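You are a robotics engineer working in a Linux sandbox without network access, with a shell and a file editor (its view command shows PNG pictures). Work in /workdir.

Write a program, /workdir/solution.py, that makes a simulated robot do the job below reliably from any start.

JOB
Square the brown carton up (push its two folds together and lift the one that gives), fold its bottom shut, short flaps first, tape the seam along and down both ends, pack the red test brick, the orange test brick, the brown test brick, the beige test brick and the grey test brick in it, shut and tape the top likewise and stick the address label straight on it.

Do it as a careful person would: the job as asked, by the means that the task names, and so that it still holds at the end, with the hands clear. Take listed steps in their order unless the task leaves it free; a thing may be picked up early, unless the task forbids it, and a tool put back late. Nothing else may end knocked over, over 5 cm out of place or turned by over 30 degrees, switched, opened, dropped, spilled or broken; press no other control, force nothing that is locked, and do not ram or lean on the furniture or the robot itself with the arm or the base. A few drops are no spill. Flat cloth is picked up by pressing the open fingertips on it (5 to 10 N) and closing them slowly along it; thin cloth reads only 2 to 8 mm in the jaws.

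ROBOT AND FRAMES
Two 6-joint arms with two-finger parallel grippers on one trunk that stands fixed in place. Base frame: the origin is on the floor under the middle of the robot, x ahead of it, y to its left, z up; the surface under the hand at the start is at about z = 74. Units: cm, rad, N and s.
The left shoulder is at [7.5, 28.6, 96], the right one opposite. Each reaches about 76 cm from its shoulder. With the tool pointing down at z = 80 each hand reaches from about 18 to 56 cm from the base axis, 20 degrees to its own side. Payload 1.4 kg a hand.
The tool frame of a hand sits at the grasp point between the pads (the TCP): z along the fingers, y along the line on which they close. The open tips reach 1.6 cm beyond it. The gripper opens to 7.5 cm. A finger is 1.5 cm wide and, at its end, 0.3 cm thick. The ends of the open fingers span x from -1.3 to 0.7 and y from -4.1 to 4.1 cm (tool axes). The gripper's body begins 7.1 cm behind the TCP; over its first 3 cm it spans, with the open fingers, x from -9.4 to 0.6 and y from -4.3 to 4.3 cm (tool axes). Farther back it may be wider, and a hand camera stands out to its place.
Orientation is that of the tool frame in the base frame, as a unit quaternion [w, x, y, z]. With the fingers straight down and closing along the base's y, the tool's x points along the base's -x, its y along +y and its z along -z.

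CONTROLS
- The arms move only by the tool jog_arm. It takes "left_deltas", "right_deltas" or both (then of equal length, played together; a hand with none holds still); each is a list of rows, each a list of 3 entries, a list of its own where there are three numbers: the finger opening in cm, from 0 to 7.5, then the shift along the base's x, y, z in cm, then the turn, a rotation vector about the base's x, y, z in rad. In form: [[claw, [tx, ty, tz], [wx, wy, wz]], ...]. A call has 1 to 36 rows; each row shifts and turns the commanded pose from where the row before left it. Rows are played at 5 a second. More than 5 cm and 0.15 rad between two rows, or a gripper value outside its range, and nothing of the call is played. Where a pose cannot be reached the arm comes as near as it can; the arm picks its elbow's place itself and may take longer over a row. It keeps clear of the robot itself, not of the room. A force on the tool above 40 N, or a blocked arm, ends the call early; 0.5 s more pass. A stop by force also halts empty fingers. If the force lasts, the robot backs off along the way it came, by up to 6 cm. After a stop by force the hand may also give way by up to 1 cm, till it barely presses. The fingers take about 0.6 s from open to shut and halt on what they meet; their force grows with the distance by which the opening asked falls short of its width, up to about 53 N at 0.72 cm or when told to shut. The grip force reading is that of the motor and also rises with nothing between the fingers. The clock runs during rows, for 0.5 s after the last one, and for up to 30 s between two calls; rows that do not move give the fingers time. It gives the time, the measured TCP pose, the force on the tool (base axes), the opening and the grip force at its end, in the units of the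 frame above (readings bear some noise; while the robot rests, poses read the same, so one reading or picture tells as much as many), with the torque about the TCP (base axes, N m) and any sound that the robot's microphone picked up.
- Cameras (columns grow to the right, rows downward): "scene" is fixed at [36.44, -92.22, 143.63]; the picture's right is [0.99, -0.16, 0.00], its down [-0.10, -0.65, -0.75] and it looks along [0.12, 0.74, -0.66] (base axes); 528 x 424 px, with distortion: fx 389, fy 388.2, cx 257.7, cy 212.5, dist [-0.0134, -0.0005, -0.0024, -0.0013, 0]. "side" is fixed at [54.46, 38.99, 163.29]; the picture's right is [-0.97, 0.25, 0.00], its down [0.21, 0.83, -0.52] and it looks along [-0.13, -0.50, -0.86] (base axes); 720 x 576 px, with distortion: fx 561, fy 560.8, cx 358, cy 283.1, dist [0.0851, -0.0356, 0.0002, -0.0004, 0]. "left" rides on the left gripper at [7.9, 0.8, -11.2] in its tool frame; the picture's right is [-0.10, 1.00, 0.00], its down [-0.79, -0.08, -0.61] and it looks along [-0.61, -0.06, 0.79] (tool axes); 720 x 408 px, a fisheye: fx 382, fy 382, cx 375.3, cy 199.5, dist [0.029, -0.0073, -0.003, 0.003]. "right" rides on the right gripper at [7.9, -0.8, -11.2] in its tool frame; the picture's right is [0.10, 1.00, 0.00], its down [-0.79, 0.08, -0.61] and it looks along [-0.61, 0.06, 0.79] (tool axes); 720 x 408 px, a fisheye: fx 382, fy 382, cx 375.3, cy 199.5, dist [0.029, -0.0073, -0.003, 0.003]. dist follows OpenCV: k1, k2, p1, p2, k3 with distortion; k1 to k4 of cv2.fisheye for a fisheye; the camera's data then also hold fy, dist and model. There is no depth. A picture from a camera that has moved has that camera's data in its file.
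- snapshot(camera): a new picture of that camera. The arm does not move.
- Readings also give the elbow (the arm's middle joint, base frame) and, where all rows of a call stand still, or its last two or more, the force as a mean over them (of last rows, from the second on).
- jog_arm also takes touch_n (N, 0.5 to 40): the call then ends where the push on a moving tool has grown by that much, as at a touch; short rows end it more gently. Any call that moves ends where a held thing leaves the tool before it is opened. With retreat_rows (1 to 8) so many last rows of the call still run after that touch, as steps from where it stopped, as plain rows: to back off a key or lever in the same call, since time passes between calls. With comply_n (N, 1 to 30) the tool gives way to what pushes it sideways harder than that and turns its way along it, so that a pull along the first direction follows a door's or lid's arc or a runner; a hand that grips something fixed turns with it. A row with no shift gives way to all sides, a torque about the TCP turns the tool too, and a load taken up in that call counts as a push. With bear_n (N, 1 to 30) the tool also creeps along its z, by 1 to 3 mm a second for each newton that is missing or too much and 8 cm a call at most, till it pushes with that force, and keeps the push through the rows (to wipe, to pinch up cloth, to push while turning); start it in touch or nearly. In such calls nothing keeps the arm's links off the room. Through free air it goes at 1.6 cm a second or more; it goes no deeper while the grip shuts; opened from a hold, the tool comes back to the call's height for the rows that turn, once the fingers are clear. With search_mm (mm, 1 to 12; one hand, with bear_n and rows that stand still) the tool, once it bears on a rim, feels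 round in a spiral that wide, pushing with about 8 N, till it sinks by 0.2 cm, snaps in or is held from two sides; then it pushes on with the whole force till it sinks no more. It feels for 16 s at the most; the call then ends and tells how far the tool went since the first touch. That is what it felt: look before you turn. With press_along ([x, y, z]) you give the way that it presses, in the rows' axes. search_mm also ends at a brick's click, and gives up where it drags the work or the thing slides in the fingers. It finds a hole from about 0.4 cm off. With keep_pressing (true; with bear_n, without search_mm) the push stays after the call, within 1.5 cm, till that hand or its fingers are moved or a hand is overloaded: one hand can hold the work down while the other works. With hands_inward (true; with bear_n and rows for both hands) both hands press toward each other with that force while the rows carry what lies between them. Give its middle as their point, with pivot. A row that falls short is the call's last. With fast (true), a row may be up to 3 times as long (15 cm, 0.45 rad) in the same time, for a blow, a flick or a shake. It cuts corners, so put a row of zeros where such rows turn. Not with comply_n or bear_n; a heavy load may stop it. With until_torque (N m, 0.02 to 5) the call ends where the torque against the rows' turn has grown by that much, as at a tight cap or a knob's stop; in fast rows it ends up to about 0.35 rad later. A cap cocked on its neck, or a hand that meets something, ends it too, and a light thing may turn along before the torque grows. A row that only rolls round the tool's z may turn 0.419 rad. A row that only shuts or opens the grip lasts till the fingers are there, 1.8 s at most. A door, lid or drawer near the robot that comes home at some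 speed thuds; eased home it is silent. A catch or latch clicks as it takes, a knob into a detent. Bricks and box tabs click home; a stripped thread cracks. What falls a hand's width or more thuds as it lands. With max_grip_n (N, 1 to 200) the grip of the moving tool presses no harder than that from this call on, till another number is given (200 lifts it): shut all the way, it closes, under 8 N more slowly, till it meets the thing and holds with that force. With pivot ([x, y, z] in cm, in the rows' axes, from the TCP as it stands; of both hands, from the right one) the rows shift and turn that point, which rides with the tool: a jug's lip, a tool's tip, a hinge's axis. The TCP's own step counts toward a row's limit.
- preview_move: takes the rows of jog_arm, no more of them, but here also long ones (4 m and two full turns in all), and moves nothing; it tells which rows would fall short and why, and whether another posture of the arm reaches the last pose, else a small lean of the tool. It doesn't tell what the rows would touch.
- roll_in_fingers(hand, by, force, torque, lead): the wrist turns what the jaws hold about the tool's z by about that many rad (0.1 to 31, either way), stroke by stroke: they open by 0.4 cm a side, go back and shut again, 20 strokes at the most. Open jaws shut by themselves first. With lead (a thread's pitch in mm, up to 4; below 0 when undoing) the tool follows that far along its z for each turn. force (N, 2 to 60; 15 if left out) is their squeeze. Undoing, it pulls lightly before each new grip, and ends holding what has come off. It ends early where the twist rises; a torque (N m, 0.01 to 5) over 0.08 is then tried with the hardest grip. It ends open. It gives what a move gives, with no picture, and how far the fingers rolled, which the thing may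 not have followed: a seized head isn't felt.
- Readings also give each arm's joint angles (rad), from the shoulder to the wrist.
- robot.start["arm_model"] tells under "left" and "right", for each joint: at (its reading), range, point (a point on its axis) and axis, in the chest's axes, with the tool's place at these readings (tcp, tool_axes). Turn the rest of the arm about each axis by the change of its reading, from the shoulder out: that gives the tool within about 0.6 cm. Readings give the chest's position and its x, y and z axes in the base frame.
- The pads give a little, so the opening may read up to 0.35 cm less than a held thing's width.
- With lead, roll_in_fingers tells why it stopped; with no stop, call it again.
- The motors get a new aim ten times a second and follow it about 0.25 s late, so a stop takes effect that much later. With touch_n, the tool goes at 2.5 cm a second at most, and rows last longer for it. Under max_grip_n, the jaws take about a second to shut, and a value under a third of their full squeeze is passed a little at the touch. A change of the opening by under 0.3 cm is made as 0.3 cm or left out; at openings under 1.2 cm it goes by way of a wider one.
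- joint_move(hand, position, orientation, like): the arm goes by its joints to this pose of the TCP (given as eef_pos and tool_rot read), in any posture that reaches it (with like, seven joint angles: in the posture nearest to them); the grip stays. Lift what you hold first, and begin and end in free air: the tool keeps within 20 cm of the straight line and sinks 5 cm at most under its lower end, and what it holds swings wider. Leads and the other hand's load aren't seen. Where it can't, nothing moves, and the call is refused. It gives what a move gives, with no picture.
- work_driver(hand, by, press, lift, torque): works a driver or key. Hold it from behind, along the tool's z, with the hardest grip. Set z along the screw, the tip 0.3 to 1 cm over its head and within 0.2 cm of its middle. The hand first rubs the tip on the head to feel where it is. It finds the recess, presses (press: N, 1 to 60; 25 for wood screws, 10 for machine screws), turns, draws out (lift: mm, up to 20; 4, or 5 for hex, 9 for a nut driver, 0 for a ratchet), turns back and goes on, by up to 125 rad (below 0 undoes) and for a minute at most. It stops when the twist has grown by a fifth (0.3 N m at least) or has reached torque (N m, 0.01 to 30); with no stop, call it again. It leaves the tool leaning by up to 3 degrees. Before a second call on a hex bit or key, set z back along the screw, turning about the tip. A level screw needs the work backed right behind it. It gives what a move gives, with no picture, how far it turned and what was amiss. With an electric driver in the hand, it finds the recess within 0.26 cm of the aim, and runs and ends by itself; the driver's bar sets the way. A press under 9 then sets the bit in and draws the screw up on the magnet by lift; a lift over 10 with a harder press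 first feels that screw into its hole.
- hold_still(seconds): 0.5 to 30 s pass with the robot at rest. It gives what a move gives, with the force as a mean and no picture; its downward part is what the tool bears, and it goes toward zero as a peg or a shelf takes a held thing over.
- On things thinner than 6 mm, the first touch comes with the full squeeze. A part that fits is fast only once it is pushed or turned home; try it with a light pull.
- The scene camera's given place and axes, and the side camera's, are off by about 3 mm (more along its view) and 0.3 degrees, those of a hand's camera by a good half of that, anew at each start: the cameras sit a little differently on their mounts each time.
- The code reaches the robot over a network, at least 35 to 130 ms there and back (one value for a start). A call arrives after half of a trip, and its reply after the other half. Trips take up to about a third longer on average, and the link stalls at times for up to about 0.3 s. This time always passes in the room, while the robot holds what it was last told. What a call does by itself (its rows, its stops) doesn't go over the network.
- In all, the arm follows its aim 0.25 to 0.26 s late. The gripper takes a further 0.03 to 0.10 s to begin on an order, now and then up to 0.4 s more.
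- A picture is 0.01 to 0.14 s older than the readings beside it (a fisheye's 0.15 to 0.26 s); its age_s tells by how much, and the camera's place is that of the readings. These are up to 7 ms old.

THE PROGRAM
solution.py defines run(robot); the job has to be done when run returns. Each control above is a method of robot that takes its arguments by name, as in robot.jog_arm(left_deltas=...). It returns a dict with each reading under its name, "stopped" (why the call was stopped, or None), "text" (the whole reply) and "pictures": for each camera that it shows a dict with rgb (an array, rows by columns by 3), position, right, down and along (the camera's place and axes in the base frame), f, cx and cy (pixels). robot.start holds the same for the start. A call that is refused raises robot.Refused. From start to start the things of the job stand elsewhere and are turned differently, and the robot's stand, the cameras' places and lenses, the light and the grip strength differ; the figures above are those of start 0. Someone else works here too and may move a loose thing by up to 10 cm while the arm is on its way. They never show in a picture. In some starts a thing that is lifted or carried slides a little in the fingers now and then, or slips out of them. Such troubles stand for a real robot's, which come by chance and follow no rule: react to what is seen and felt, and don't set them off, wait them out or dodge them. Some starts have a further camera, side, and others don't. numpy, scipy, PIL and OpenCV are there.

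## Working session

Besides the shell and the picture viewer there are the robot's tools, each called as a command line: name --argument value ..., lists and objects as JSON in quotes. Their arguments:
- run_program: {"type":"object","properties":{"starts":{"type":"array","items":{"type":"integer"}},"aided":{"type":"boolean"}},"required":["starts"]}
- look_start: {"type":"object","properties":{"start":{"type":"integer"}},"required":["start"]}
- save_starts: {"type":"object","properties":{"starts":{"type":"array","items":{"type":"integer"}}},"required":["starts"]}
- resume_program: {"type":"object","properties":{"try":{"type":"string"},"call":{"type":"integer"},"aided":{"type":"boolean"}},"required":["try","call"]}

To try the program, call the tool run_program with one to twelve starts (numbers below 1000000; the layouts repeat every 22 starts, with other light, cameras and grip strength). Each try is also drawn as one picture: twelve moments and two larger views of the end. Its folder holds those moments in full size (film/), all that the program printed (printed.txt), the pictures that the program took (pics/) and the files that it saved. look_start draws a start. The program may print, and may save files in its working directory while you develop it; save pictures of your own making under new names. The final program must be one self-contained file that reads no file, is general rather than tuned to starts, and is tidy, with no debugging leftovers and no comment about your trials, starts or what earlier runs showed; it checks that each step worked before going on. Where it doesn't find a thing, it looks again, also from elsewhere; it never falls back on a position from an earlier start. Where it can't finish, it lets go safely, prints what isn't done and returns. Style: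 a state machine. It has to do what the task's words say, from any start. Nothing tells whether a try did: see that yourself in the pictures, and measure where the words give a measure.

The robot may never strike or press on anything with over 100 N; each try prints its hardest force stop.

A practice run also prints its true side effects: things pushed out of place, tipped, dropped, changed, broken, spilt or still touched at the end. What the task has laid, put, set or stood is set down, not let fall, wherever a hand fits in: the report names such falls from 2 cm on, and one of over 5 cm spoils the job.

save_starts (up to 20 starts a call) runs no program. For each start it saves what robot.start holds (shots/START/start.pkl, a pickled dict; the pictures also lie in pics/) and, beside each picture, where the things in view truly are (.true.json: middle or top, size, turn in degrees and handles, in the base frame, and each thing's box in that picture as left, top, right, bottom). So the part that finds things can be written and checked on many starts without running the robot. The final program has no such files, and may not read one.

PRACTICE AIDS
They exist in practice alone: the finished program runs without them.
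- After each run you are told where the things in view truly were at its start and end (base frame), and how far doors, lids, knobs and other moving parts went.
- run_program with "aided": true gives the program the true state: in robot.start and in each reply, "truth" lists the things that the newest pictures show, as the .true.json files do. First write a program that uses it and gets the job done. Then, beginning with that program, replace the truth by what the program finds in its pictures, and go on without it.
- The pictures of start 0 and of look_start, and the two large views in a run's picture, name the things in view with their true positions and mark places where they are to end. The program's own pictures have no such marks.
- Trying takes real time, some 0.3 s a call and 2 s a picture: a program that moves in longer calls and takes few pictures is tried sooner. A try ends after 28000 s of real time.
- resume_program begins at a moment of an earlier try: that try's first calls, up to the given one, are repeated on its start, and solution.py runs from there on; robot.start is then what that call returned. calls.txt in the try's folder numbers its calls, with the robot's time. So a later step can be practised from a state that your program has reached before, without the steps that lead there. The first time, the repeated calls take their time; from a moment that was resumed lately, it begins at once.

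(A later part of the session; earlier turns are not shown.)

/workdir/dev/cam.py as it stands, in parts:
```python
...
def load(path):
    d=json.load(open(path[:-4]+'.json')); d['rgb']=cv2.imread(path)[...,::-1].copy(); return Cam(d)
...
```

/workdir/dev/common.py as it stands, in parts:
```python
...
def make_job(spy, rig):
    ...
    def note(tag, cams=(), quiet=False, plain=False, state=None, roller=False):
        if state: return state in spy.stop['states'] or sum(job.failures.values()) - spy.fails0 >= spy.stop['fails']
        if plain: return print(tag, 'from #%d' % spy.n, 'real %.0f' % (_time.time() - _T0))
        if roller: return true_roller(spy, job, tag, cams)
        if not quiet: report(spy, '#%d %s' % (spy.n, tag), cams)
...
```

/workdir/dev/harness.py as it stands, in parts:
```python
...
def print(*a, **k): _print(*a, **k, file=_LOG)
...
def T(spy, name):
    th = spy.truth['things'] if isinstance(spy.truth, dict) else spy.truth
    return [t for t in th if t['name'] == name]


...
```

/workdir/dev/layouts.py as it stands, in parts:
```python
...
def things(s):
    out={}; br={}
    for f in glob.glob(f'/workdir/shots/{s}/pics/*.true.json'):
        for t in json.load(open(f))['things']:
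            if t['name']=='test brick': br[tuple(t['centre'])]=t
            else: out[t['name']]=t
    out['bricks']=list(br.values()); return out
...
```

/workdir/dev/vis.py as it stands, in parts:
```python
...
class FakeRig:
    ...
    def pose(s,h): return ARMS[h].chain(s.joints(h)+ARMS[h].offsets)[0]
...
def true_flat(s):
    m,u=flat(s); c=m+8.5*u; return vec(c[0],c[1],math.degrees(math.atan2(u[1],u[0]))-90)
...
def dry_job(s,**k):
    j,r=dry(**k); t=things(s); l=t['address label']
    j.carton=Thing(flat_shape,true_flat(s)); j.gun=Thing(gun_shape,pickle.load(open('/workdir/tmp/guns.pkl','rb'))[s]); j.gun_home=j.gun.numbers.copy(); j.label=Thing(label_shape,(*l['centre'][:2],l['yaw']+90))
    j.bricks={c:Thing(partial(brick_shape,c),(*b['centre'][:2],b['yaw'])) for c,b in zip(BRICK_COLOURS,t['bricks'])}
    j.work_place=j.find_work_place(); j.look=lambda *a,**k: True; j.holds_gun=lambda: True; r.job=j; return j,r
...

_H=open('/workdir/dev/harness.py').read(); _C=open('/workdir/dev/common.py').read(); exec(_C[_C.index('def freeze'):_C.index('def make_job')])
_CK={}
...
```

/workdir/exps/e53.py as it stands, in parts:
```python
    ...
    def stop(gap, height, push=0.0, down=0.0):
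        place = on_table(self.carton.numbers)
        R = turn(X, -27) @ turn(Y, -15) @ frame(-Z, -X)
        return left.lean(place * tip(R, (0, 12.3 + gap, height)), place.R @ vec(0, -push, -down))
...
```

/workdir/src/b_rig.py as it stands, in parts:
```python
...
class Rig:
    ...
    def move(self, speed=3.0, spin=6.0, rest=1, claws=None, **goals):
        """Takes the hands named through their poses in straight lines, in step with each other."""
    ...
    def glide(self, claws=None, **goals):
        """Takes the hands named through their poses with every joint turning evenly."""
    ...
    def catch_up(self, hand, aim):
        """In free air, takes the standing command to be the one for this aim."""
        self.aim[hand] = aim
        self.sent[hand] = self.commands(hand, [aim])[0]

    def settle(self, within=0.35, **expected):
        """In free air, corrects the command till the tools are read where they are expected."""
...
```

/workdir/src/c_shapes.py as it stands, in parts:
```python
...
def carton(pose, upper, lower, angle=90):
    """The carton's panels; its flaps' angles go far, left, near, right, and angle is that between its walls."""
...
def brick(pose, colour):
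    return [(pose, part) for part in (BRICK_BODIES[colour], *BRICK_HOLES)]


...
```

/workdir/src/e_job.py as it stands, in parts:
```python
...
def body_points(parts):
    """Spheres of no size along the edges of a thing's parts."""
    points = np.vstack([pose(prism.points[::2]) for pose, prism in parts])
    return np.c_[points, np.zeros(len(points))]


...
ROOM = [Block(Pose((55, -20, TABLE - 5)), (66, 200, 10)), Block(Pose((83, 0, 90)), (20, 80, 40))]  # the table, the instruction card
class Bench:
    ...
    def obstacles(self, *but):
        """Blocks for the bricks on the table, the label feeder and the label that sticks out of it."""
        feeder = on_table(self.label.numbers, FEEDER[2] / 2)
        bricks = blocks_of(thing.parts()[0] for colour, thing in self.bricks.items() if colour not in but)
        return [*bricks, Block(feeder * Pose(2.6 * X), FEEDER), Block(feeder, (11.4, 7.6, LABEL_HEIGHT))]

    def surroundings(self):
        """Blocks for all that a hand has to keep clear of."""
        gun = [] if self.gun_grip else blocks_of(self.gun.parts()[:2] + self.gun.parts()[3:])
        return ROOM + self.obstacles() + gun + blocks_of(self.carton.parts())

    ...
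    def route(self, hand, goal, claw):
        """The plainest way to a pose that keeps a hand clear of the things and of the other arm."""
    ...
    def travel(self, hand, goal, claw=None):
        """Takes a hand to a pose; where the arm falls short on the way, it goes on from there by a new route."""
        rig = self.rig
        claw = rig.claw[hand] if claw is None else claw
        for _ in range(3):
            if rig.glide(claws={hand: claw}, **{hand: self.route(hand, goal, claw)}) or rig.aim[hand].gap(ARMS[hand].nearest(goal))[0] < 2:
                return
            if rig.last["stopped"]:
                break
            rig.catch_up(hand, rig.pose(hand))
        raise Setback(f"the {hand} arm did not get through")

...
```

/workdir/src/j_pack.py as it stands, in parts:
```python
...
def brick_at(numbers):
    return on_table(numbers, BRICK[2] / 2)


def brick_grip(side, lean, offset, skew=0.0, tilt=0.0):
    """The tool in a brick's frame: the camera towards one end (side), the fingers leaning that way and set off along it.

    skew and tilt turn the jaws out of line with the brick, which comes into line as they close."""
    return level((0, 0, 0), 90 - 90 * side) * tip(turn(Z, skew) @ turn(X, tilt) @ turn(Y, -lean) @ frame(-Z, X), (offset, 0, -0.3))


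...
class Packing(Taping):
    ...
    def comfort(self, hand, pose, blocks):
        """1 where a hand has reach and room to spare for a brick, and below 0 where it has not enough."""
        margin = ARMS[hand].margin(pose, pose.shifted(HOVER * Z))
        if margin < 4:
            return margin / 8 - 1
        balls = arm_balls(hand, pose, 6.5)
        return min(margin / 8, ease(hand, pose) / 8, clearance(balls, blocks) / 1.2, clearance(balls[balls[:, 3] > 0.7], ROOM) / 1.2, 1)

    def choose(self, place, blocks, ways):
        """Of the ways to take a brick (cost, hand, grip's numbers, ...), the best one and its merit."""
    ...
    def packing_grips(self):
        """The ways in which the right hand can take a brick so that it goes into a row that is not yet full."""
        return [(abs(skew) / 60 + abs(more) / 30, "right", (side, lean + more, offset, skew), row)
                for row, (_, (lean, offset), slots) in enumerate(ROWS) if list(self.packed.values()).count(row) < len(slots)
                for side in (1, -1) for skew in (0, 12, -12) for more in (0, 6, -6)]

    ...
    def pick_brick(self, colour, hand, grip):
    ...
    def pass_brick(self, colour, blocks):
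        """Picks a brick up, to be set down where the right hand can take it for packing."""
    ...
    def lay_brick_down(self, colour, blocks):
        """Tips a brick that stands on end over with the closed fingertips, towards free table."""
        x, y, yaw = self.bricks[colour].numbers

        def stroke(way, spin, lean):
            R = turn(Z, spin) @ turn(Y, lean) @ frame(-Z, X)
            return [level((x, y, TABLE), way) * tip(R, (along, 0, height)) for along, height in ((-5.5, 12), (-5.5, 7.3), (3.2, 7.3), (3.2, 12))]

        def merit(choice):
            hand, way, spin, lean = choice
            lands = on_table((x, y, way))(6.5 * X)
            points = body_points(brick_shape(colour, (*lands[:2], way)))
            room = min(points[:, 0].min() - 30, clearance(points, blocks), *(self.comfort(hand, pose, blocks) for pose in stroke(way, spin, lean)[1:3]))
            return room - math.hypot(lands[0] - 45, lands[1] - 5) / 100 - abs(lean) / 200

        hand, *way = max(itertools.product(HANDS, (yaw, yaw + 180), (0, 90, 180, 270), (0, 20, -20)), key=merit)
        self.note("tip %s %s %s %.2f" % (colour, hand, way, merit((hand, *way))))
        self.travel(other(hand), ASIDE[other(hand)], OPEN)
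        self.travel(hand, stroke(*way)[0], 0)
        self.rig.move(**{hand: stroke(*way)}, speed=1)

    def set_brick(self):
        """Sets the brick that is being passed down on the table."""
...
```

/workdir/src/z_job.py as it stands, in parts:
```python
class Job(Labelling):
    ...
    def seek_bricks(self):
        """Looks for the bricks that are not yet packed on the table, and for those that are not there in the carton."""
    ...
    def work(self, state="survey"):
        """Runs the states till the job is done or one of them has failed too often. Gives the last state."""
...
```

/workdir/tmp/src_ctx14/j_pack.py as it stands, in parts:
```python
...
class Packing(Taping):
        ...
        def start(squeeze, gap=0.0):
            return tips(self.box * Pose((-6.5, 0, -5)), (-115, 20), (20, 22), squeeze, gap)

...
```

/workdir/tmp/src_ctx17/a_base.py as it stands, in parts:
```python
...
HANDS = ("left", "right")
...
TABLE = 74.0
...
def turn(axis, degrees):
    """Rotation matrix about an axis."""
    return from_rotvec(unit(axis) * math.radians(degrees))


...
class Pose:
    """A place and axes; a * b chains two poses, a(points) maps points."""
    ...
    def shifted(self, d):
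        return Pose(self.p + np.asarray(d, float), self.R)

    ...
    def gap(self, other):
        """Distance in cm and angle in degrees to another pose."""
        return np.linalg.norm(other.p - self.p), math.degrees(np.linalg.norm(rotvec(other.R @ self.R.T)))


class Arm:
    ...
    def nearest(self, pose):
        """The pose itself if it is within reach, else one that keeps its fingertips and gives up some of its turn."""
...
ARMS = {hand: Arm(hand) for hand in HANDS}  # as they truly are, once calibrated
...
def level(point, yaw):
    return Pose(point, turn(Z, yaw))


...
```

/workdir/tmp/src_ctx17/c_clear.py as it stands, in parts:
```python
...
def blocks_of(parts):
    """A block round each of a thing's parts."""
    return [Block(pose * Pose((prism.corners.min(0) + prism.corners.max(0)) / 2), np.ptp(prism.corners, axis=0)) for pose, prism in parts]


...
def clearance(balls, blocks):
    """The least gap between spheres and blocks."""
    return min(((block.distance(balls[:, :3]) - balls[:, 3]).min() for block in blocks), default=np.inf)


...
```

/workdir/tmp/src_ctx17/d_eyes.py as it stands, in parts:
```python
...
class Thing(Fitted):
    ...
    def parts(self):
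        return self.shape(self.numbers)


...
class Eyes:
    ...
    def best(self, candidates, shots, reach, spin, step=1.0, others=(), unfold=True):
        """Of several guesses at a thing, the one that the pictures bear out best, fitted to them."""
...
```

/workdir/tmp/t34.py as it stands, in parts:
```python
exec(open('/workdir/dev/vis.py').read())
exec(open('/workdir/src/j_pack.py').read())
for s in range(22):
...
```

```bash
cd /workdir; cat > tmp/e_end.py <<'E'
def experiment(spy, rig):
    job = make_job(spy, rig); spy.stop.update(states=('clear_gun',), fails=3); job.work()
    job.check_place = lambda *a: None
    def truth(tag):
        spy.snapshot(camera='scene'); print('   T', tag, [(np.round(t['centre'], 1).tolist(), t.get('yaw'), t.get('tilt')) for t in T(spy, 'briquette') + T(spy, 'test brick')])
    def stand(colour):
        blocks = job.obstacles(colour) + blocks_of(job.carton.parts()); place = job.bricks[colour].numbers; best = (-9,)
        for hand in HANDS:
            for side in (1, -1):
                for lean, offset in ((-40, 2.5), (40, -2.5), (-30, 2.5), (30, -2.5)):
                    g = brick_grip(side, lean, offset); c = job.comfort(hand, brick_at(place) * g, blocks)
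                    if c < 0.3: continue
                    for x, y in ((44, 4), (48, 8), (40, 0), (52, 16), (42, 14)):
                        for yaw in range(0, 360, 30):
                            for s in (90, -90):
                                B = level((x, y, TABLE + 4.5), yaw) * Pose(R=turn(Y, s)); P = B * g
                                if P.p[2] < TABLE + 5.5 or P.R[2, 2] > -0.4: continue
                                m = min(c, job.comfort(hand, P, blocks), clearance(body_points(brick(B, colour)[:1]), blocks) / 4)
                                if m > best[0]: best = (m, hand, (side, lean, offset), P, colour)
        return best
    m, hand, grip, P, colour = max((stand(c) for c in sorted(job.bricks, key=lambda c: math.hypot(*(job.bricks[c].numbers[:2] - (46, 8))))[:2]), key=lambda b: b[0])
    print('stand', m, hand, grip, P.p, colour)
    job.pick_brick(colour, hand, grip); job.travel(hand, P.shifted(5 * Z)); rig.settle(**{hand: P.shifted(5 * Z)})
    rig.move(**{hand: P.shifted(0.1 * Z)}, speed=0.6, rest=2); rig.grip(hand, 7); job.loads[hand] = []
    rig.move(**{hand: (P * Pose(-5 * Z)).shifted(3 * Z)}, speed=1); truth('stood')
    del job.bricks[colour]; job.seek_bricks()
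    def tell(): print('   found', {c: (t.shape.keywords['stance'], t.numbers.round(1)) for c, t in job.bricks.items()})
    tell()
    blocks = job.obstacles(colour) + blocks_of(job.carton.parts())
    if job.bricks[colour].shape.keywords['stance'] == 'on end':
        if round(abs(spy.start['left_eef_pos'][0]) * 100) % 2: job.bricks[colour].numbers[2] += 90; print('sideways')
        job.lay_brick_down(colour, blocks); truth('tipped'); job.seek_bricks(); tell()
    blocks = job.obstacles(colour) + blocks_of(job.carton.parts())
    job.pass_brick(colour, blocks); job.set_brick(); truth('passed')
    merit, (_, grip, row) = job.choose(job.bricks[colour].numbers, blocks, job.packing_grips()); job.pick_brick(colour, 'right', grip)
    job.errand = colour, 'right', job.bricks[colour].numbers; job.set_brick(); truth('end')
E
dev/x < tmp/e_end.py; grep -n "^def T\b" -A6 dev/harness.py; python3 - <<'E'
import pickle
for s in (4,5,6,9,11,14,17,20): print(s, round(abs(pickle.load(open(f'/workdir/shots/{s}/start.pkl','rb'))['left_eef_pos'][0])*100)%2)
E
```

```text
built e75
70:def T(spy, name):
71-    th = spy.truth['things'] if isinstance(spy.truth, dict) else spy.truth
72-    return [t for t in th if t['name'] == name]
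73-
74-
75-def report(spy, tag='', cams=()):
76-    seen = {}
4 0
5 1
6 1
9 0
11 1
14 1
17 1
20 0
```

run_program --starts '[4,5,9,11]' --aided true

```text
start 4: the program ran to its end; ended at 208 s after 91 calls; force stops 0; side effects: none; picture: runs/076_start4/film.png
truly, at the start (base frame, cm): brown carton middle [47.0, -11.5, 74.2], turned -90.0 degrees; test brick middle [41.1, 32.6, 75.6], turned -29.0 degrees; brown carton inside top [42.5, -11.5, 82.8], turned -90.0 degrees; test brick middle [56.7, 25.4, 75.6], turned 179.0 degrees; test brick middle [41.7, 8.1, 75.6], turned 173.0 degrees; test brick middle [36.0, 24.0, 75.6], turned 2.0 degrees; test brick middle [38.1, 16.0, 75.6], turned 20.0 degrees; address label middle [58.5, 13.0, 81.5], turned -90.0 degrees; brown carton left bottom flap middle [38.0, -8.0, 74.9], turned to 0.0 degrees (shut 90.0, open 0.0); brown carton front bottom flap middle [37.6, -11.5, 74.2], turned to 0.0 degrees (shut 90.0, open 0.0); brown carton left wall middle [47.0, -8.0, 74.9], turned to 2.0 degrees (shut 90.0, open 0.0); brown carton back bottom flap middle [37.6, -28.5, 75.2], turned to 0.0 degrees (shut 90.0, open 0.0); brown carton right bottom flap middle [38.0, -32.0, 74.5], turned to -0.0 degrees (shut 90.0, open 0.0); brown carton left top flap middle [56.0, -8.0, 74.9], turned to 0.0 degrees (shut 90.0, open 0.0); brown carton back wall middle [47.0, -28.5, 75.2], turned to 178.0 degrees (shut 90.0, open 0.0); label feeder middle [61.1, 13.0, 77.7], turned -90.0 degrees
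truly, at the end (base frame, cm): brown carton middle [47.0, -11.5, 74.2], turned -90.0 degrees; test brick middle [41.1, 32.6, 75.6], turned -29.0 degrees; brown carton inside top [42.5, -11.5, 82.9], turned -90.0 degrees; test brick middle [56.7, 25.4, 75.6], turned 179.0 degrees; test brick middle [40.4, 5.9, 75.6], turned 178.0 degrees; test brick middle [36.0, 24.0, 75.6], turned 2.0 degrees; test brick middle [38.1, 16.0, 75.6], turned 20.0 degrees; address label middle [58.5, 13.0, 81.5], turned -90.0 degrees; brown carton left bottom flap middle [38.0, -8.0, 74.8], turned to 0.4 degrees (shut 90.0, open 0.0); brown carton left wall middle [47.0, -8.0, 74.9], turned to 2.0 degrees (shut 90.0, open 0.0); brown carton front bottom flap middle [37.6, -11.6, 74.2], turned to -0.1 degrees (shut 90.0, open 0.0); brown carton left top flap middle [56.0, -8.0, 74.9], turned to -0.0 degrees (shut 90.0, open 0.0); label feeder middle [61.1, 13.0, 77.7], turned -90.0 degrees; brown carton front top flap middle [56.4, -11.5, 74.2], turned to 0.0 degrees (shut 90.0, open 0.0); brown carton back bottom flap middle [37.6, -28.5, 75.2], turned to 0.0 degrees (shut 90.0, open 0.0); brown carton back wall middle [47.0, -28.5, 75.2], turned to 178.0 degrees (shut 90.0, open 0.0)
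truly, parts that move: brown carton left bottom flap turns from 90 (shut) to 0 (open) degrees: 0 at the start, 0 to 0.4 on the way, 0.4 at the end; brown carton front bottom flap turns from 90 (shut) to 0 (open) degrees: 0 at the start, -0.1 to 0 on the way, -0.1 at the end; brown carton left wall turns from 90 (shut) to 0 (open) degrees: 2 at the start, 2 to 2 on the way, 2 at the end; brown carton back bottom flap turns from 90 (shut) to 0 (open) degrees: 0 at the start, 0 to 0 on the way, 0 at the end; brown carton right bottom flap turns from 90 (shut) to 0 (open) degrees: -0 at the start, -0 to -0 on the way, 0 at the end; brown carton left top flap turns from 90 (shut) to 0 (open) degrees: 0 at the start, 0 to 0 on the way, -0 at the end; brown carton back wall turns from 90 (shut) to 0 (open) degrees: 178 at the start, 178 to 178 on the way, 178 at the end; brown carton right wall turns from 90 (shut) to 0 (open) degrees: 2 at the start, 2 to 2 on the way, 2 at the end

start 5: the program ran to its end; ended at 215 s after 92 calls; force stops 0; side effects: none; picture: runs/076_start5/film.png
truly, at the start (base frame, cm): test brick middle [41.5, 0.0, 75.6], turned 161.0 degrees; brown carton inside top [47.5, -26.5, 82.8], turned -90.0 degrees; test brick middle [62.4, 11.6, 75.6], turned 161.0 degrees; test brick middle [46.0, -10.4, 75.6], turned 5.0 degrees; test brick middle [50.2, 13.1, 75.6], turned 167.0 degrees; test brick middle [55.0, -6.0, 75.6], turned -97.0 degrees; address label middle [63.5, -2.0, 81.5], turned -90.0 degrees; brown carton left bottom flap middle [43.0, -23.0, 74.9], turned to 0.0 degrees (shut 90.0, open 0.0); brown carton front bottom flap middle [42.6, -26.5, 74.2], turned to 0.0 degrees (shut 90.0, open 0.0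); brown carton left wall middle [52.0, -23.0, 74.9], turned to 2.0 degrees (shut 90.0, open 0.0); brown carton left top flap middle [61.0, -23.0, 74.9], turned to 0.0 degrees (shut 90.0, open 0.0); brown carton back bottom flap middle [42.6, -43.5, 75.2], turned to 0.0 degrees (shut 90.0, open 0.0); brown carton front top flap middle [61.4, -26.5, 74.2], turned to 0.0 degrees (shut 90.0, open 0.0); brown carton back wall middle [52.0, -43.5, 75.2], turned to 178.0 degrees (shut 90.0, open 0.0); brown carton right bottom flap middle [43.0, -47.0, 74.5], turned to -0.0 degrees (shut 90.0, open 0.0); label feeder middle [66.1, -2.0, 77.7], turned -90.0 degrees
truly, at the end (base frame, cm): test brick middle [41.5, 0.0, 75.6], turned 161.0 degrees; brown carton inside top [47.5, -26.5, 82.8], turned -90.0 degrees; test brick middle [62.4, 11.6, 75.6], turned 161.0 degrees; test brick middle [46.0, -10.4, 75.6], turned 5.0 degrees; test brick middle [41.9, 9.2, 78.5], turned 8.0 degrees; test brick middle [55.0, -6.0, 75.6], turned -97.0 degrees; address label middle [63.5, -2.0, 81.5], turned -90.0 degrees; label feeder middle [66.1, -2.0, 77.7], turned -90.0 degrees; brown carton left bottom flap middle [43.0, -23.0, 74.9], turned to 0.0 degrees (shut 90.0, open 0.0); brown carton left wall middle [52.0, -23.0, 74.9], turned to 2.0 degrees (shut 90.0, open 0.0); brown carton front bottom flap middle [42.6, -26.5, 74.2], turned to 0.0 degrees (shut 90.0, open 0.0); brown carton left top flap middle [61.0, -23.0, 74.9], turned to 0.0 degrees (shut 90.0, open 0.0); brown carton front top flap middle [61.4, -26.5, 74.2], turned to 0.0 degrees (shut 90.0, open 0.0)
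truly, parts that move: brown carton left bottom flap turns from 90 (shut) to 0 (open) degrees: 0 at the start, 0 to 0 on the way, 0 at the end; brown carton front bottom flap turns from 90 (shut) to 0 (open) degrees: 0 at the start, 0 to 0 on the way, 0 at the end; brown carton left wall turns from 90 (shut) to 0 (open) degrees: 2 at the start, 2 to 2 on the way, 2 at the end; brown carton left top flap turns from 90 (shut) to 0 (open) degrees: 0 at the start, 0 to 0 on the way, 0 at the end; brown carton back bottom flap turns from 90 (shut) to 0 (open) degrees: 0 at the start, 0 to 0 on the way, 0 at the end; brown carton front top flap turns from 90 (shut) to 0 (open) degrees: 0 at the start, 0 to 0 on the way, 0 at the end; brown carton back wall turns from 90 (shut) to 0 (open) degrees: 178 at the start, 178 to 178 on the way, 178 at the end; brown carton right bottom flap turns from 90 (shut) to 0 (open) degrees: -0 at the start, -0 to -0 on the way, -0 at the end

start 9: the program ran to its end; ended at 58 s after 24 calls; force stops 0; side effects: none; picture: runs/076_start9/film.png
truly, at the start (base frame, cm): brown carton middle [50.5, -13.4, 74.2], turned -92.0 degrees; test brick middle [32.8, 2.6, 75.6], turned 50.0 degrees; brown carton inside top [46.0, -13.3, 82.8], turned -92.0 degrees; test brick middle [36.0, 17.0, 75.6], turned -2.0 degrees; test brick middle [49.3, 6.5, 75.6], turned -71.0 degrees; test brick middle [35.0, 32.3, 75.6], turned -88.0 degrees; test brick middle [51.2, 27.0, 75.6], turned 99.0 degrees; address label middle [58.5, 13.0, 81.5], turned -90.0 degrees; brown carton left bottom flap middle [41.6, -9.6, 74.9], turned to 0.0 degrees (shut 90.0, open 0.0); brown carton front bottom flap middle [41.1, -13.1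, 74.2], turned to 0.0 degrees (shut 90.0, open 0.0); brown carton left wall middle [50.6, -9.9, 74.9], turned to 2.0 degrees (shut 90.0, open 0.0); label feeder middle [61.1, 13.0, 77.7], turned -90.0 degrees; brown carton back bottom flap middle [40.5, -30.1, 75.2], turned to 0.0 degrees (shut 90.0, open 0.0); brown carton right bottom flap middle [40.8, -33.6, 74.5], turned to -0.0 degrees (shut 90.0, open 0.0); brown carton left top flap middle [59.6, -10.3, 74.9], turned to 0.0 degrees (shut 90.0, open 0.0); brown carton back wall middle [49.9, -30.4, 75.2], turned to 178.0 degrees (shut 90.0, open 0.0)
truly, at the end (base frame, cm): brown carton middle [50.5, -13.4, 74.2], turned -92.0 degrees; test brick middle [32.8, 2.6, 75.6], turned 50.0 degrees; brown carton inside top [46.0, -13.3, 82.8], turned -92.0 degrees; test brick middle [39.0, 22.5, 75.6], turned -1.0 degrees; test brick middle [49.3, 6.5, 75.6], turned -71.0 degrees; test brick middle [35.0, 32.3, 75.6], turned -88.0 degrees; test brick middle [51.2, 27.0, 75.6], turned 99.0 degrees; address label middle [58.5, 13.0, 81.5], turned -90.0 degrees; brown carton left bottom flap middle [41.6, -9.6, 74.9], turned to 0.0 degrees (shut 90.0, open 0.0); label feeder middle [61.1, 13.0, 77.7], turned -90.0 degrees; brown carton front bottom flap middle [41.1, -13.1, 74.2], turned to 0.0 degrees (shut 90.0, open 0.0); red tape gun middle [48.4, -53.6, 76.9], turned 10.0 degrees; brown carton left wall middle [50.6, -9.9, 74.9], turned to 2.0 degrees (shut 90.0, open 0.0); brown carton right bottom flap middle [40.8, -33.6, 74.5], turned to -0.0 degrees (shut 90.0, open 0.0); brown carton back bottom flap middle [40.5, -30.1, 75.2], turned to 0.0 degrees (shut 90.0, open 0.0); brown carton right wall middle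 [49.8, -34.0, 74.5], turned to 2.0 degrees (shut 90.0, open 0.0)
truly, parts that move: brown carton left bottom flap turns from 90 (shut) to 0 (open) degrees: 0 at the start, 0 to 0 on the way, 0 at the end; brown carton front bottom flap turns from 90 (shut) to 0 (open) degrees: 0 at the start, 0 to 0 on the way, 0 at the end; brown carton left wall turns from 90 (shut) to 0 (open) degrees: 2 at the start, 2 to 2 on the way, 2 at the end; brown carton back bottom flap turns from 90 (shut) to 0 (open) degrees: 0 at the start, 0 to 0 on the way, 0 at the end; brown carton right bottom flap turns from 90 (shut) to 0 (open) degrees: -0 at the start, -0 to -0 on the way, -0 at the end; brown carton left top flap turns from 90 (shut) to 0 (open) degrees: 0 at the start, 0 to 0 on the way, 0 at the end; brown carton back wall turns from 90 (shut) to 0 (open) degrees: 178 at the start, 178 to 178 on the way, 178 at the end; brown carton right wall turns from 90 (shut) to 0 (open) degrees: 2 at the start, 2 to 2 on the way, 2 at the end

start 11: the program ran to its end; ended at 206 s after 92 calls; force stops 0; side effects: none; picture: runs/076_start11/film.png
truly, at the start (base frame, cm): brown carton middle [47.4, -17.1, 74.2], turned -80.0 degrees; test brick middle [46.4, 7.7, 75.6], turned 102.0 degrees; brown carton inside top [43.0, -17.9, 82.8], turned -80.0 degrees; test brick middle [45.8, 18.8, 75.6], turned 178.0 degrees; test brick middle [55.9, 9.1, 75.6], turned 150.0 degrees; test brick middle [49.6, 29.9, 75.6], turned 28.0 degrees; test brick middle [68.9, 20.2, 75.6], turned 49.0 degrees; address label middle [70.9, 5.6, 81.5], turned -115.0 degrees; brown carton left bottom flap middle [37.9, -15.2, 74.9], turned to 0.0 degrees (shut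 90.0, open 0.0); brown carton front bottom flap middle [38.1, -18.7, 74.2], turned to 0.0 degrees (shut 90.0, open 0.0); brown carton left wall middle [46.8, -13.7, 74.9], turned to 2.0 degrees (shut 90.0, open 0.0); brown carton left top flap middle [55.7, -12.2, 74.9], turned to 0.0 degrees (shut 90.0, open 0.0); brown carton back bottom flap middle [41.0, -35.4, 75.2], turned to 0.0 degrees (shut 90.0, open 0.0); brown carton front top flap middle [56.6, -15.6, 74.2], turned to 0.0 degrees (shut 90.0, open 0.0); brown carton back wall middle [50.2, -33.9, 75.2], turned to 178.0 degrees (shut 90.0, open 0.0); brown carton back top flap middle [59.5, -32.3, 75.2], turned to 0.0 degrees (shut 90.0, open 0.0)
truly, at the end (base frame, cm): brown carton middle [47.4, -17.1, 74.2], turned -80.0 degrees; test brick middle [41.1, -0.7, 76.1], turned -160.0 degrees; brown carton inside top [43.0, -17.9, 82.8], turned -80.0 degrees; test brick middle [45.8, 18.8, 75.6], turned 178.0 degrees; test brick middle [55.9, 9.1, 75.6], turned 150.0 degrees; test brick middle [49.6, 29.9, 75.6], turned 28.0 degrees; test brick middle [68.9, 20.2, 75.6], turned 49.0 degrees; address label middle [70.9, 5.6, 81.5], turned -115.0 degrees; brown carton left bottom flap middle [37.9, -15.2, 74.9], turned to 0.0 degrees (shut 90.0, open 0.0); brown carton left wall middle [46.8, -13.7, 74.9], turned to 2.0 degrees (shut 90.0, open 0.0); brown carton front bottom flap middle [38.1, -18.7, 74.2], turned to 0.0 degrees (shut 90.0, open 0.0); brown carton left top flap middle [55.7, -12.2, 74.9], turned to 0.0 degrees (shut 90.0, open 0.0); brown carton front top flap middle [56.6, -15.6, 74.2], turned to 0.0 degrees (shut 90.0, open 0.0); brown carton back bottom flap middle [41.0, -35.4,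 75.2], turned to 0.0 degrees (shut 90.0, open 0.0); label feeder middle [73.3, 4.5, 77.7], turned -115.0 degrees; brown carton back wall middle [50.2, -33.9, 75.2], turned to 178.0 degrees (shut 90.0, open 0.0)
truly, parts that move: brown carton left bottom flap turns from 90 (shut) to 0 (open) degrees: 0 at the start, 0 to 0 on the way, 0 at the end; brown carton front bottom flap turns from 90 (shut) to 0 (open) degrees: 0 at the start, 0 to 0 on the way, 0 at the end; brown carton left wall turns from 90 (shut) to 0 (open) degrees: 2 at the start, 2 to 2 on the way, 2 at the end; brown carton left top flap turns from 90 (shut) to 0 (open) degrees: 0 at the start, 0 to 0 on the way, 0 at the end; brown carton back bottom flap turns from 90 (shut) to 0 (open) degrees: 0 at the start, 0 to 0 on the way, 0 at the end; brown carton front top flap turns from 90 (shut) to 0 (open) degrees: 0 at the start, 0 to 0 on the way, 0 at the end; brown carton back wall turns from 90 (shut) to 0 (open) degrees: 178 at the start, 178 to 178 on the way, 178 at the end; brown carton back top flap turns from 90 (shut) to 0 (open) degrees: 0 at the start, 0 to 0 on the way, 0 at the end
```

```bash
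cd /workdir; for s in 4 5 9 11; do echo "--- $s"; dev/ol 076_start$s 260 "^stand" | cut -c1-260; tail -3 runs/076_start$s/printed.txt | cut -c1-200; done
```

```text
--- 4
stand 0.7755724639043892 left (-1, -30, 2.5) [47.06  7.46 81.8 ] brown
   look [(24, 'left')] ('brown',) True 74/75 [42.3  8.6 -6.8] moved [-0.  -0.3  0.2]
   TRUE #27 picked brown w4.19 carton [47.0, -11.5, 74.2] yaw -90.0 tilt 0
   T stood [([41.1, 32.6, 75.6], -29.0, 0), ([56.7, 25.4, 75.6], 179.0, 0), ([47.6, 7.4, 78.5], -60.0, 90), ([36.0, 24.0, 75.6], 2.0, 0), ([38.1, 16.0, 75.6], 20.0, 0)]
   look [(40, 'scene'), (41, 'left'), (42, 'right'), (46, 'scene'), (47, 'left'), (48, 'right')] flat_shape True 667/681 [ 47.7 -11.    0.3] moved [ 0.  -0.1  0. ]
   found {'red': ('flat', array([ 41.6,  33.7, -28.3])), 'orange': ('flat', array([57.4, 26.4, -0.1])), 'brown': ('on end', array([48.2,  8.1, 29.6])), 'beige': ('flat', array([36.5, 24.8,  2.8])), 'grey': ('flat', array([38.7, 16.7, 20.8]))}
   TRUE #48 tip brown left [np.float64(209.64578301142402), 0, 20] -0.15 carton [47.0, -11.5, 74.2] yaw -90.0 tilt 0
   T tipped [([41.1, 32.6, 75.6], -29.0, 0), ([56.7, 25.4, 75.6], 179.0, 0), ([41.6, 4.2, 75.6], -152.0, 180), ([36.0, 24.0, 75.6], 2.0, 0), ([38.1, 16.0, 75.6], 20.0, 0)]
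   look [(56, 'scene'), (57, 'left'), (58, 'right'), (62, 'scene'), (63, 'left'), (64, 'right')] flat_shape True 664/679 [ 47.7 -11.    0.3] moved [-0. -0.  0.]
   found {'red': ('flat', array([ 41.6,  33.7, -28.2])), 'orange': ('flat', array([57.4, 26.4, -0.3])), 'brown': ('flat', array([42.2,  4.8, 28.8])), 'beige': ('flat', array([36.5, 24.8,  2.7])), 'grey': ('flat', array([38.7, 16.8, 20.9]))}
   TRUE #64 pass brown left (-1, 0, -2.2, 0, 0) 0.89 to [41.  6.  0.] 1.00 carton [47.0, -11.5, 74.2] yaw -90.0 tilt 0
   look [(68, 'left')] ('brown',) True 57/57 [41.9  4.8 28.4] moved [-0.4 -0.1 -0.4]
   TRUE #71 picked brown w4.18 carton [47.0, -11.5, 74.2] yaw -90.0 tilt 0
   TRUE #71 travel left 1.3 via 0 carton [47.0, -11.5, 74.2] yaw -90.0 tilt 0
   T passed [([41.1, 32.6, 75.6], -29.0, 0), ([56.7, 25.4, 75.6], 179.0, 0), ([40.8, 5.5, 75.6], 179.0, 180), ([36.0, 24.0, 75.6], 2.0, 0), ([38.1, 16.0, 75.6], 20.0, 0)]
   look [(81, 'right')] ('brown',) True 79/83 [41.1  6.5 -1.1] moved [ 0.1  0.5 -1.1]
   TRUE #84 picked brown w4.19 carton [47.0, -11.5, 74.2] yaw -90.0 tilt 0
   TRUE #84 travel right 1.3 via 0 carton [47.0, -11.5, 74.2] yaw -90.0 tilt 0
   T end [([41.1, 32.6, 75.6], -29.0, 0), ([56.7, 25.4, 75.6], 179.0, 0), ([40.4, 5.9, 75.6], 178.0, 180), ([36.0, 24.0, 75.6], 2.0, 0), ([38.1, 16.0, 75.6], 20.0, 0)]
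--- 5
stand 1 left (-1, -40, 2.5) [48.    8.93 82.03] beige
   look [(24, 'left')] ('beige',) True 66/66 [ 49.4  13.2 -12.9] moved [-0.1  0.   0.1]
   TRUE #27 picked beige w4.18 pe gun [53.4, -68.6, 76.9] yaw 10.0 tilt 0
   T stood [([41.5, 0.0, 75.6], 161.0, 0), ([62.4, 11.6, 75.6], 161.0, 0), ([46.0, -10.4, 75.6], 5.0, 0), ([50.1, 7.2, 78.5], -80.0, 90), ([55.0, -6.0, 75.6], -97.0, 0)]
   look [(39, 'scene'), (40, 'left'), (41, 'right'), (45, 'scene'), (46, 'left'), (47, 'right')] flat_shape True 561/578 [ 51.2 -26.8  -0. ] moved [-0.  -0.1  0. ]
   found {'red': ('flat', array([ 40.9,   0. , -19.2])), 'orange': ('flat', array([ 61.9,  11.6, -19.5])), 'brown': ('flat', array([ 45.5, -10.4,   5.4])), 'beige': ('on end', array([ 49.3,   7.3, -80.5])), 'grey': ('flat', array([54.4, -6.2, 83.1]))}
sideways
   TRUE #47 tip beige left [np.float64(189.48413266444686), 0, 20] 0.24 carton [52.0, -26.5, 74.2] yaw -90.0 tilt 0
#49 t122 jog l p[54.6  6.2 91.2] F[-13.   6.  -2.] w0.00 left hand out of reach, approached as far as the arm can: row 11 (row 11: the arm can't take that pose from this posture; short by 1.7 cm and 0.087 rad)
   T tipped [([41.5, 0.0, 75.6], 161.0, 0), ([62.4, 11.6, 75.6], 161.0, 0), ([46.0, -10.4, 75.6], 5.0, 0), ([50.1, 7.2, 78.5], -80.0, 90), ([55.0, -6.0, 75.6], -97.0, 0)]
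   look [(55, 'scene'), (56, 'left'), (57, 'right'), (61, 'scene'), (62, 'left'), (63, 'right')] flat_shape True 556/580 [ 51.2 -26.8   0. ] moved [-0.  0.  0.]
   found {'red': ('flat', array([ 41.,   0., -19.])), 'orange': ('flat', array([ 61.9,  11.6, -19.3])), 'brown': ('flat', array([ 45.5, -10.5,   5.5])), 'beige': ('on end', array([ 49.4,   7.3, -80.6])), 'grey': ('flat', array([ 54.4,  -6.2, -96.8]))}
   TRUE #63 pass beige left (-1, -15, 0, 0, 0) 0.90 to [ 41.   9. 340.] 1.00 carton [52.0, -26.5, 74.2] yaw -90.0 tilt 0
   TRUE #64 travel left 1.1 via 1 carton [52.0, -26.5, 74.2] yaw -90.0 tilt 0
   look [(68, 'left')] ('beige',) True 54/54 [ 49.5   7.3 -79.5] moved [0.1 0.  1.1]
   TRUE #71 picked beige w4.18 
   TRUE #71 travel left -0.3 via 1 
   T passed [([41.5, 0.0, 75.6], 161.0, 0), ([62.4, 11.6, 75.6], 161.0, 0), ([46.0, -10.4, 75.6], 5.0, 0), ([41.7, 9.1, 78.5], -19.0, 90), ([55.0, -6.0, 75.6], -97.0, 0)]
   TRUE #79 travel right 1.1 via 1 pe gun [53.4, -68.6, 76.9] yaw 10.0 tilt 0
   look [(82, 'right')] ('beige',) True 54/54 [ 41.2   9.1 339.9] moved [ 0.2  0.1 -0.1]
   TRUE #85 picked beige w4.13 
   TRUE #85 travel right -1.4 via 0 
   T end [([41.5, 0.0, 75.6], 161.0, 0), ([62.4, 11.6, 75.6], 161.0, 0), ([46.0, -10.4, 75.6], 5.0, 0), ([41.9, 9.2, 78.5], 8.0, 90), ([55.0, -6.0, 75.6], -97.0, 0)]
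--- 9
stand 0.6828503675821352 left (-1, -40, 2.5) [41.2  13.54 82.03] orange
   TRUE #21 travel left -9.0 via 0 carton [50.5, -13.4, 74.2] yaw -92.0 tilt 0
   look [(24, 'left')] ('orange',) True 71/73 [38.4 22.7 -1.2] moved [3.  5.3 1. ]
CRASH Traceback (most recent call last):
  File "solution.py", line 2465, in run
    experiment(spy, rig)
  File "solution.py", line 2598, in experiment
    job.pick_brick(colour, hand, grip); job.travel(hand, P.shifted(5 * Z)); rig.settle(**{hand: P.shifted(5 * Z)})
  File "solution.py", line 1962, in pick_brick
    raise Setback(f"the {colour} brick has been moved")
<run_path>.Setback: the orange brick has been moved

--- 11
stand 1 left (-1, -40, 2.5) [44.46  4.8  82.03] red
   look [(25, 'left')] ('red',) True 66/66 [ 46.7   8.4 -78.7] moved [-0.1 -0.2 -0.6]
   TRUE #28 picked red w4.19 carton [47.4, -17.1, 74.2] yaw -80.0 tilt 0
   T stood [([44.1, 2.5, 78.5], 151.0, 90), ([45.8, 18.8, 75.6], 178.0, 0), ([55.9, 9.1, 75.6], 150.0, 0), ([49.6, 29.9, 75.6], 28.0, 0), ([68.9, 20.2, 75.6], 49.0, 0)]
   look [(40, 'scene'), (41, 'left'), (42, 'right'), (46, 'scene'), (47, 'left'), (48, 'right')] flat_shape True 619/646 [ 47.5 -16.5   9.1] moved [-0.1 -0.1 -0. ]
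   found {'red': ('on end', array([44.6,  3.4, 59.7])), 'orange': ('flat', array([46.3, 19.8, -2.3])), 'brown': ('flat', array([ 56.5,  10. , -31. ])), 'beige': ('flat', array([50.1, 31. , 28.5])), 'grey': ('flat', array([69.4, 21. , 48.4]))}
sideways
   TRUE #48 tip red left [np.float64(149.6713605591713), 0, 20] 0.84 carton [47.4, -17.1, 74.2] yaw -80.0 tilt 0
   T tipped [([38.3, 5.4, 76.1], 160.0, 90), ([45.8, 18.8, 75.6], 178.0, 0), ([55.9, 9.1, 75.6], 150.0, 0), ([49.6, 29.9, 75.6], 28.0, 0), ([68.9, 20.2, 75.6], 49.0, 0)]
   look [(56, 'scene'), (57, 'left'), (58, 'right'), (62, 'scene'), (63, 'left'), (64, 'right')] flat_shape True 639/649 [ 47.5 -16.5   9.1] moved [0. 0. 0.]
   found {'red': ('on its side', array([ 38.6,   6.4, -20.5])), 'orange': ('flat', array([46.4, 19.9, -2.1])), 'brown': ('flat', array([ 56.5,  10. , -30.9])), 'beige': ('flat', array([50.1, 31. , 28.7])), 'grey': ('flat', array([69.5, 21. , 48.5]))}
   TRUE #64 pass red left (-1, 0, 0, 0, 0) 1.00 to [41.  0. 20.] 0.99 carton [47.4, -17.1, 74.2] yaw -80.0 tilt 0
   look [(68, 'left')] ('red',) True 53/54 [ 38.3   6.2 -20.2] moved [-0.3 -0.1  0.2]
   TRUE #71 picked red w3.17 carton [47.4, -17.1, 74.2] yaw -80.0 tilt 0
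   TRUE #71 travel left 0.7 via 1 carton [47.4, -17.1, 74.2] yaw -80.0 tilt 0
   T passed [([41.4, -0.8, 76.1], -159.0, 90), ([45.8, 18.8, 75.6], 178.0, 0), ([55.9, 9.1, 75.6], 150.0, 0), ([49.6, 29.9, 75.6], 28.0, 0), ([68.9, 20.2, 75.6], 49.0, 0)]
   look [(82, 'right')] ('red',) True 54/54 [41.6  0.1 20.8] moved [0.6 0.1 0.8]
   TRUE #85 picked red w3.17 carton [47.4, -17.1, 74.2] yaw -80.0 tilt 0
   TRUE #85 travel right 0.3 via 0 carton [47.4, -17.1, 74.2] yaw -80.0 tilt 0
   T end [([41.1, -0.7, 76.1], -160.0, 90), ([45.8, 18.8, 75.6], 178.0, 0), ([55.9, 9.1, 75.6], 150.0, 0), ([49.6, 29.9, 75.6], 28.0, 0), ([68.9, 20.2, 75.6], 49.0, 0)]
```

```bash
cd /workdir; python3 - <<'E'
def sub(f,a,b,n=1):
    s=open(f).read(); assert s.count(a)>=1,(f,a); assert n==0 or s.count(a)==n,(f,a,s.count(a)); open(f,'w').write(s.replace(a,b))
sub('src/e_job.py','''            if rig.glide(claws={hand: claw}, **{hand: self.route(hand, goal, claw)}) or rig.aim[hand].gap(ARMS[hand].nearest(goal))[0] < 2:
                return
            if rig.last["stopped"]:
                break
            rig.catch_up(hand, rig.pose(hand))
''','''            if rig.glide(claws={hand: claw}, **{hand: self.route(hand, goal, claw)}):
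                return
            if not rig.last["stopped"]:
                rig.catch_up(hand, rig.pose(hand))
            if rig.aim[hand].gap(ARMS[hand].nearest(goal))[0] < 2:
                return
            if rig.last["stopped"]:
                break
''')
sub('src/e_job.py','''        return ROOM + self.obstacles() + gun''','''        carried = {prism.colour for parts in self.loads.values() for _, prism in parts}
        return ROOM + self.obstacles(*carried) + gun''')
sub('src/j_pack.py','''        hand, *way = max(itertools.product(HANDS, (yaw, yaw + 180), (0, 90, 180, 270), (0, 20, -20)), key=merit)
''','''        hand, *way = sorted(itertools.product(HANDS, (yaw, yaw + 180), (0, 90, 180, 270), (0, 20, -20)), key=merit)[-1 - self.tries // 2]
''')
sub('src/j_pack.py','''        self.rig.move(**{hand: stroke(*way)}, speed=1)
''','''        self.rig.settle(**{hand: stroke(*way)[0]})
        self.rig.move(**{hand: stroke(*way)}, speed=1)
''')
sub('dev/common.py',"'real %.0f' % (_time.time() - _T0))","'real %.0f cpu %.0f' % (_time.time() - _T0, _time.process_time()))")
E
python3 - <<'E'
exec(open('/workdir/dev/vis.py').read())
G=pickle.load(open('/workdir/tmp/guns.pkl','rb'))
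for s in range(22):
    t=things(s); j,r=dry_job(s); print(s,'carton',true_flat(s).round(),'gun',np.round(G[s]),'label',j.label.numbers.round(),'work',np.round(j.work_place),'bricks',[tuple(int(v) for v in b.numbers[:2]) for b in j.bricks.values()])
E
timeout 600 python3 tmp/t38.py 4 5 2>&1 | tail -22 | cut -c1-200
```

```text
0 carton [ 47. -28.  29.] gun [ 55. -64.  37.] label [59. -6. -1.] work [ 44. -26.  33.] bricks [(32, -7), (44, -3), (46, 20), (36, 11), (45, 7)]
1 carton [52. -6.  0.] gun [ 57. -47.  10.] label [64. 18.  0.] work [ 44. -26.  33.] bricks [(37, 13), (59, 32), (44, 38), (41, 29), (52, 10)]
2 carton [ 40. -18.   3.] gun [ 57. -54.   7.] label [61.  6. 19.] work [ 44. -26.  33.] bricks [(43, 2), (38, 29), (34, 11), (41, 20), (48, 12)]
3 carton [ 51. -19.   5.] gun [ 57. -60.  11.] label [ 67.   6. -22.] work [ 44. -26.  33.] bricks [(35, -1), (41, 9), (46, 0), (45, 22), (56, 15)]
4 carton [ 47. -12.   0.] gun [ 52. -52.  10.] label [58. 13.  0.] work [ 44. -26.  33.] bricks [(41, 32), (56, 25), (41, 8), (36, 24), (38, 16)]
5 carton [ 52. -26.   0.] gun [ 57. -67.  10.] label [64. -2.  0.] work [ 42. -33.  28.] bricks [(41, 0), (62, 11), (46, -10), (50, 13), (55, -6)]
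6 carton [ 52. -23.  -2.] gun [ 63. -59.  13.] label [69. -0. 39.] work [ 44. -26.  33.] bricks [(41, -2), (41, 9), (53, -2), (43, 22), (60, 18)]
7 carton [ 50. -11.   6.] gun [ 56. -46.  12.] label [ 62.  12. -18.] work [ 44. -26.  33.] bricks [(37, 8), (45, 29), (50, 7), (34, 20), (60, 28)]
8 carton [ 47. -12.   0.] gun [ 52. -52.  10.] label [58. 13.  0.] work [ 44. -26.  33.] bricks [(36, 16), (40, 32), (47, 10), (37, 7), (51, 30)]
9 carton [ 50. -13.  -2.] gun [ 52. -52.  11.] label [58. 13.  0.] work [ 44. -26.  33.] bricks [(32, 2), (36, 17), (49, 6), (35, 32), (51, 27)]
10 carton [ 52. -12.   0.] gun [ 56. -52.  10.] label [64. 13.  0.] work [ 44. -26.  33.] bricks [(35, 13), (63, 25), (48, 22), (45, 6), (39, 32)]
11 carton [ 47. -17.  10.] gun [ 61. -62.  16.] label [ 71.   6. -25.] work [ 44. -26.  33.] bricks [(46, 7), (45, 18), (55, 9), (49, 29), (68, 20)]
12 carton [ 39. -24.   2.] gun [ 47. -58.  27.] label [55.  2.  7.] work [ 43. -27.  32.] bricks [(29, -2), (34, 10), (44, -2), (32, 25), (54, 16)]
13 carton [ 51. -16.  -2.] gun [ 67. -59.  14.] label [ 68.   4. -10.] work [ 44. -26.  33.] bricks [(42, 3), (45, 13), (55, 1), (51, 32), (67, 24)]
14 carton [ 48. -13.  14.] gun [ 57. -49.  29.] label [ 66.  11. -30.] work [ 44. -26.  33.] bricks [(46, 38), (42, 5), (68, 26), (45, 22), (53, 10)]
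15 carton [ 37. -17.   5.] gun [ 49. -62. -16.] label [55.  8.  6.] work [ 44. -26.  33.] bricks [(31, 6), (28, 15), (42, 4), (35, 31), (47, 23)]
16 carton [ 45. -23.  13.] gun [ 54. -60.  -5.] label [ 54.   1. -21.] work [ 44. -26.  33.] bricks [(37, 27), (40, 5), (28, -3), (34, 14), (47, 17)]
17 carton [ 48. -14.  19.] gun [ 65. -50.  11.] label [66. 13.  6.] work [ 44. -26.  33.] bricks [(61, 32), (38, 10), (49, 8), (45, 31), (53, 19)]
18 carton [ 47. -14.  -4.] gun [ 64. -49.   6.] label [63. 17. -8.] work [ 44. -26.  33.] bricks [(46, 5), (45, 15), (62, 5), (40, 26), (57, 31)]
19 carton [ 52. -23.  -5.] gun [ 59. -66.  16.] label [67. -1. 10.] work [ 44. -26.  33.] bricks [(42, 0), (51, 7), (52, -2), (42, 23), (55, 21)]
20 carton [39. -8. 22.] gun [ 57. -45.   9.] label [62. 21. 13.] work [ 44. -26.  33.] bricks [(50, 14), (44, 22), (44, 41), (35, 30), (35, 11)]
21 carton [44. -9. 16.] gun [ 56. -53. -12.] label [ 56.  26. -20.] work [ 44. -26.  33.] bricks [(37, 13), (34, 23), (47, 14), (34, 34), (49, 39)]
4 rows 1339 cpu 9 held [0 99/2/28
   pass orange left (1, -15, 0, 0, 0) 0.80 to [ 41.   0. 180.] 1.00 99/42/49
   pack orange (1, -18, 2.0, 0) row 0 1.00 2/99/33 ROOM1
   picked  13/2/24 ROOM-2
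5 rows 1165 cpu 6 pass orange left (1, -30, 0, 0, 0) 0.80 to [ 41.   0. 160.] 1.00 99/42/52
   pack orange (1, -18, 2.0, 0) row 0 1.00 2/99/36 ROOM1
   pass beige left (1, -15, 0, 0, 0) 0.90 to [ 41.   0. 160.] 1.00 99/40/52
   pass grey right (-1, 30, -2.2, 0, 0) 0.65 to [ 41.   0. 300.] 1.00 99/24/54
   held [0 99/2/26
```

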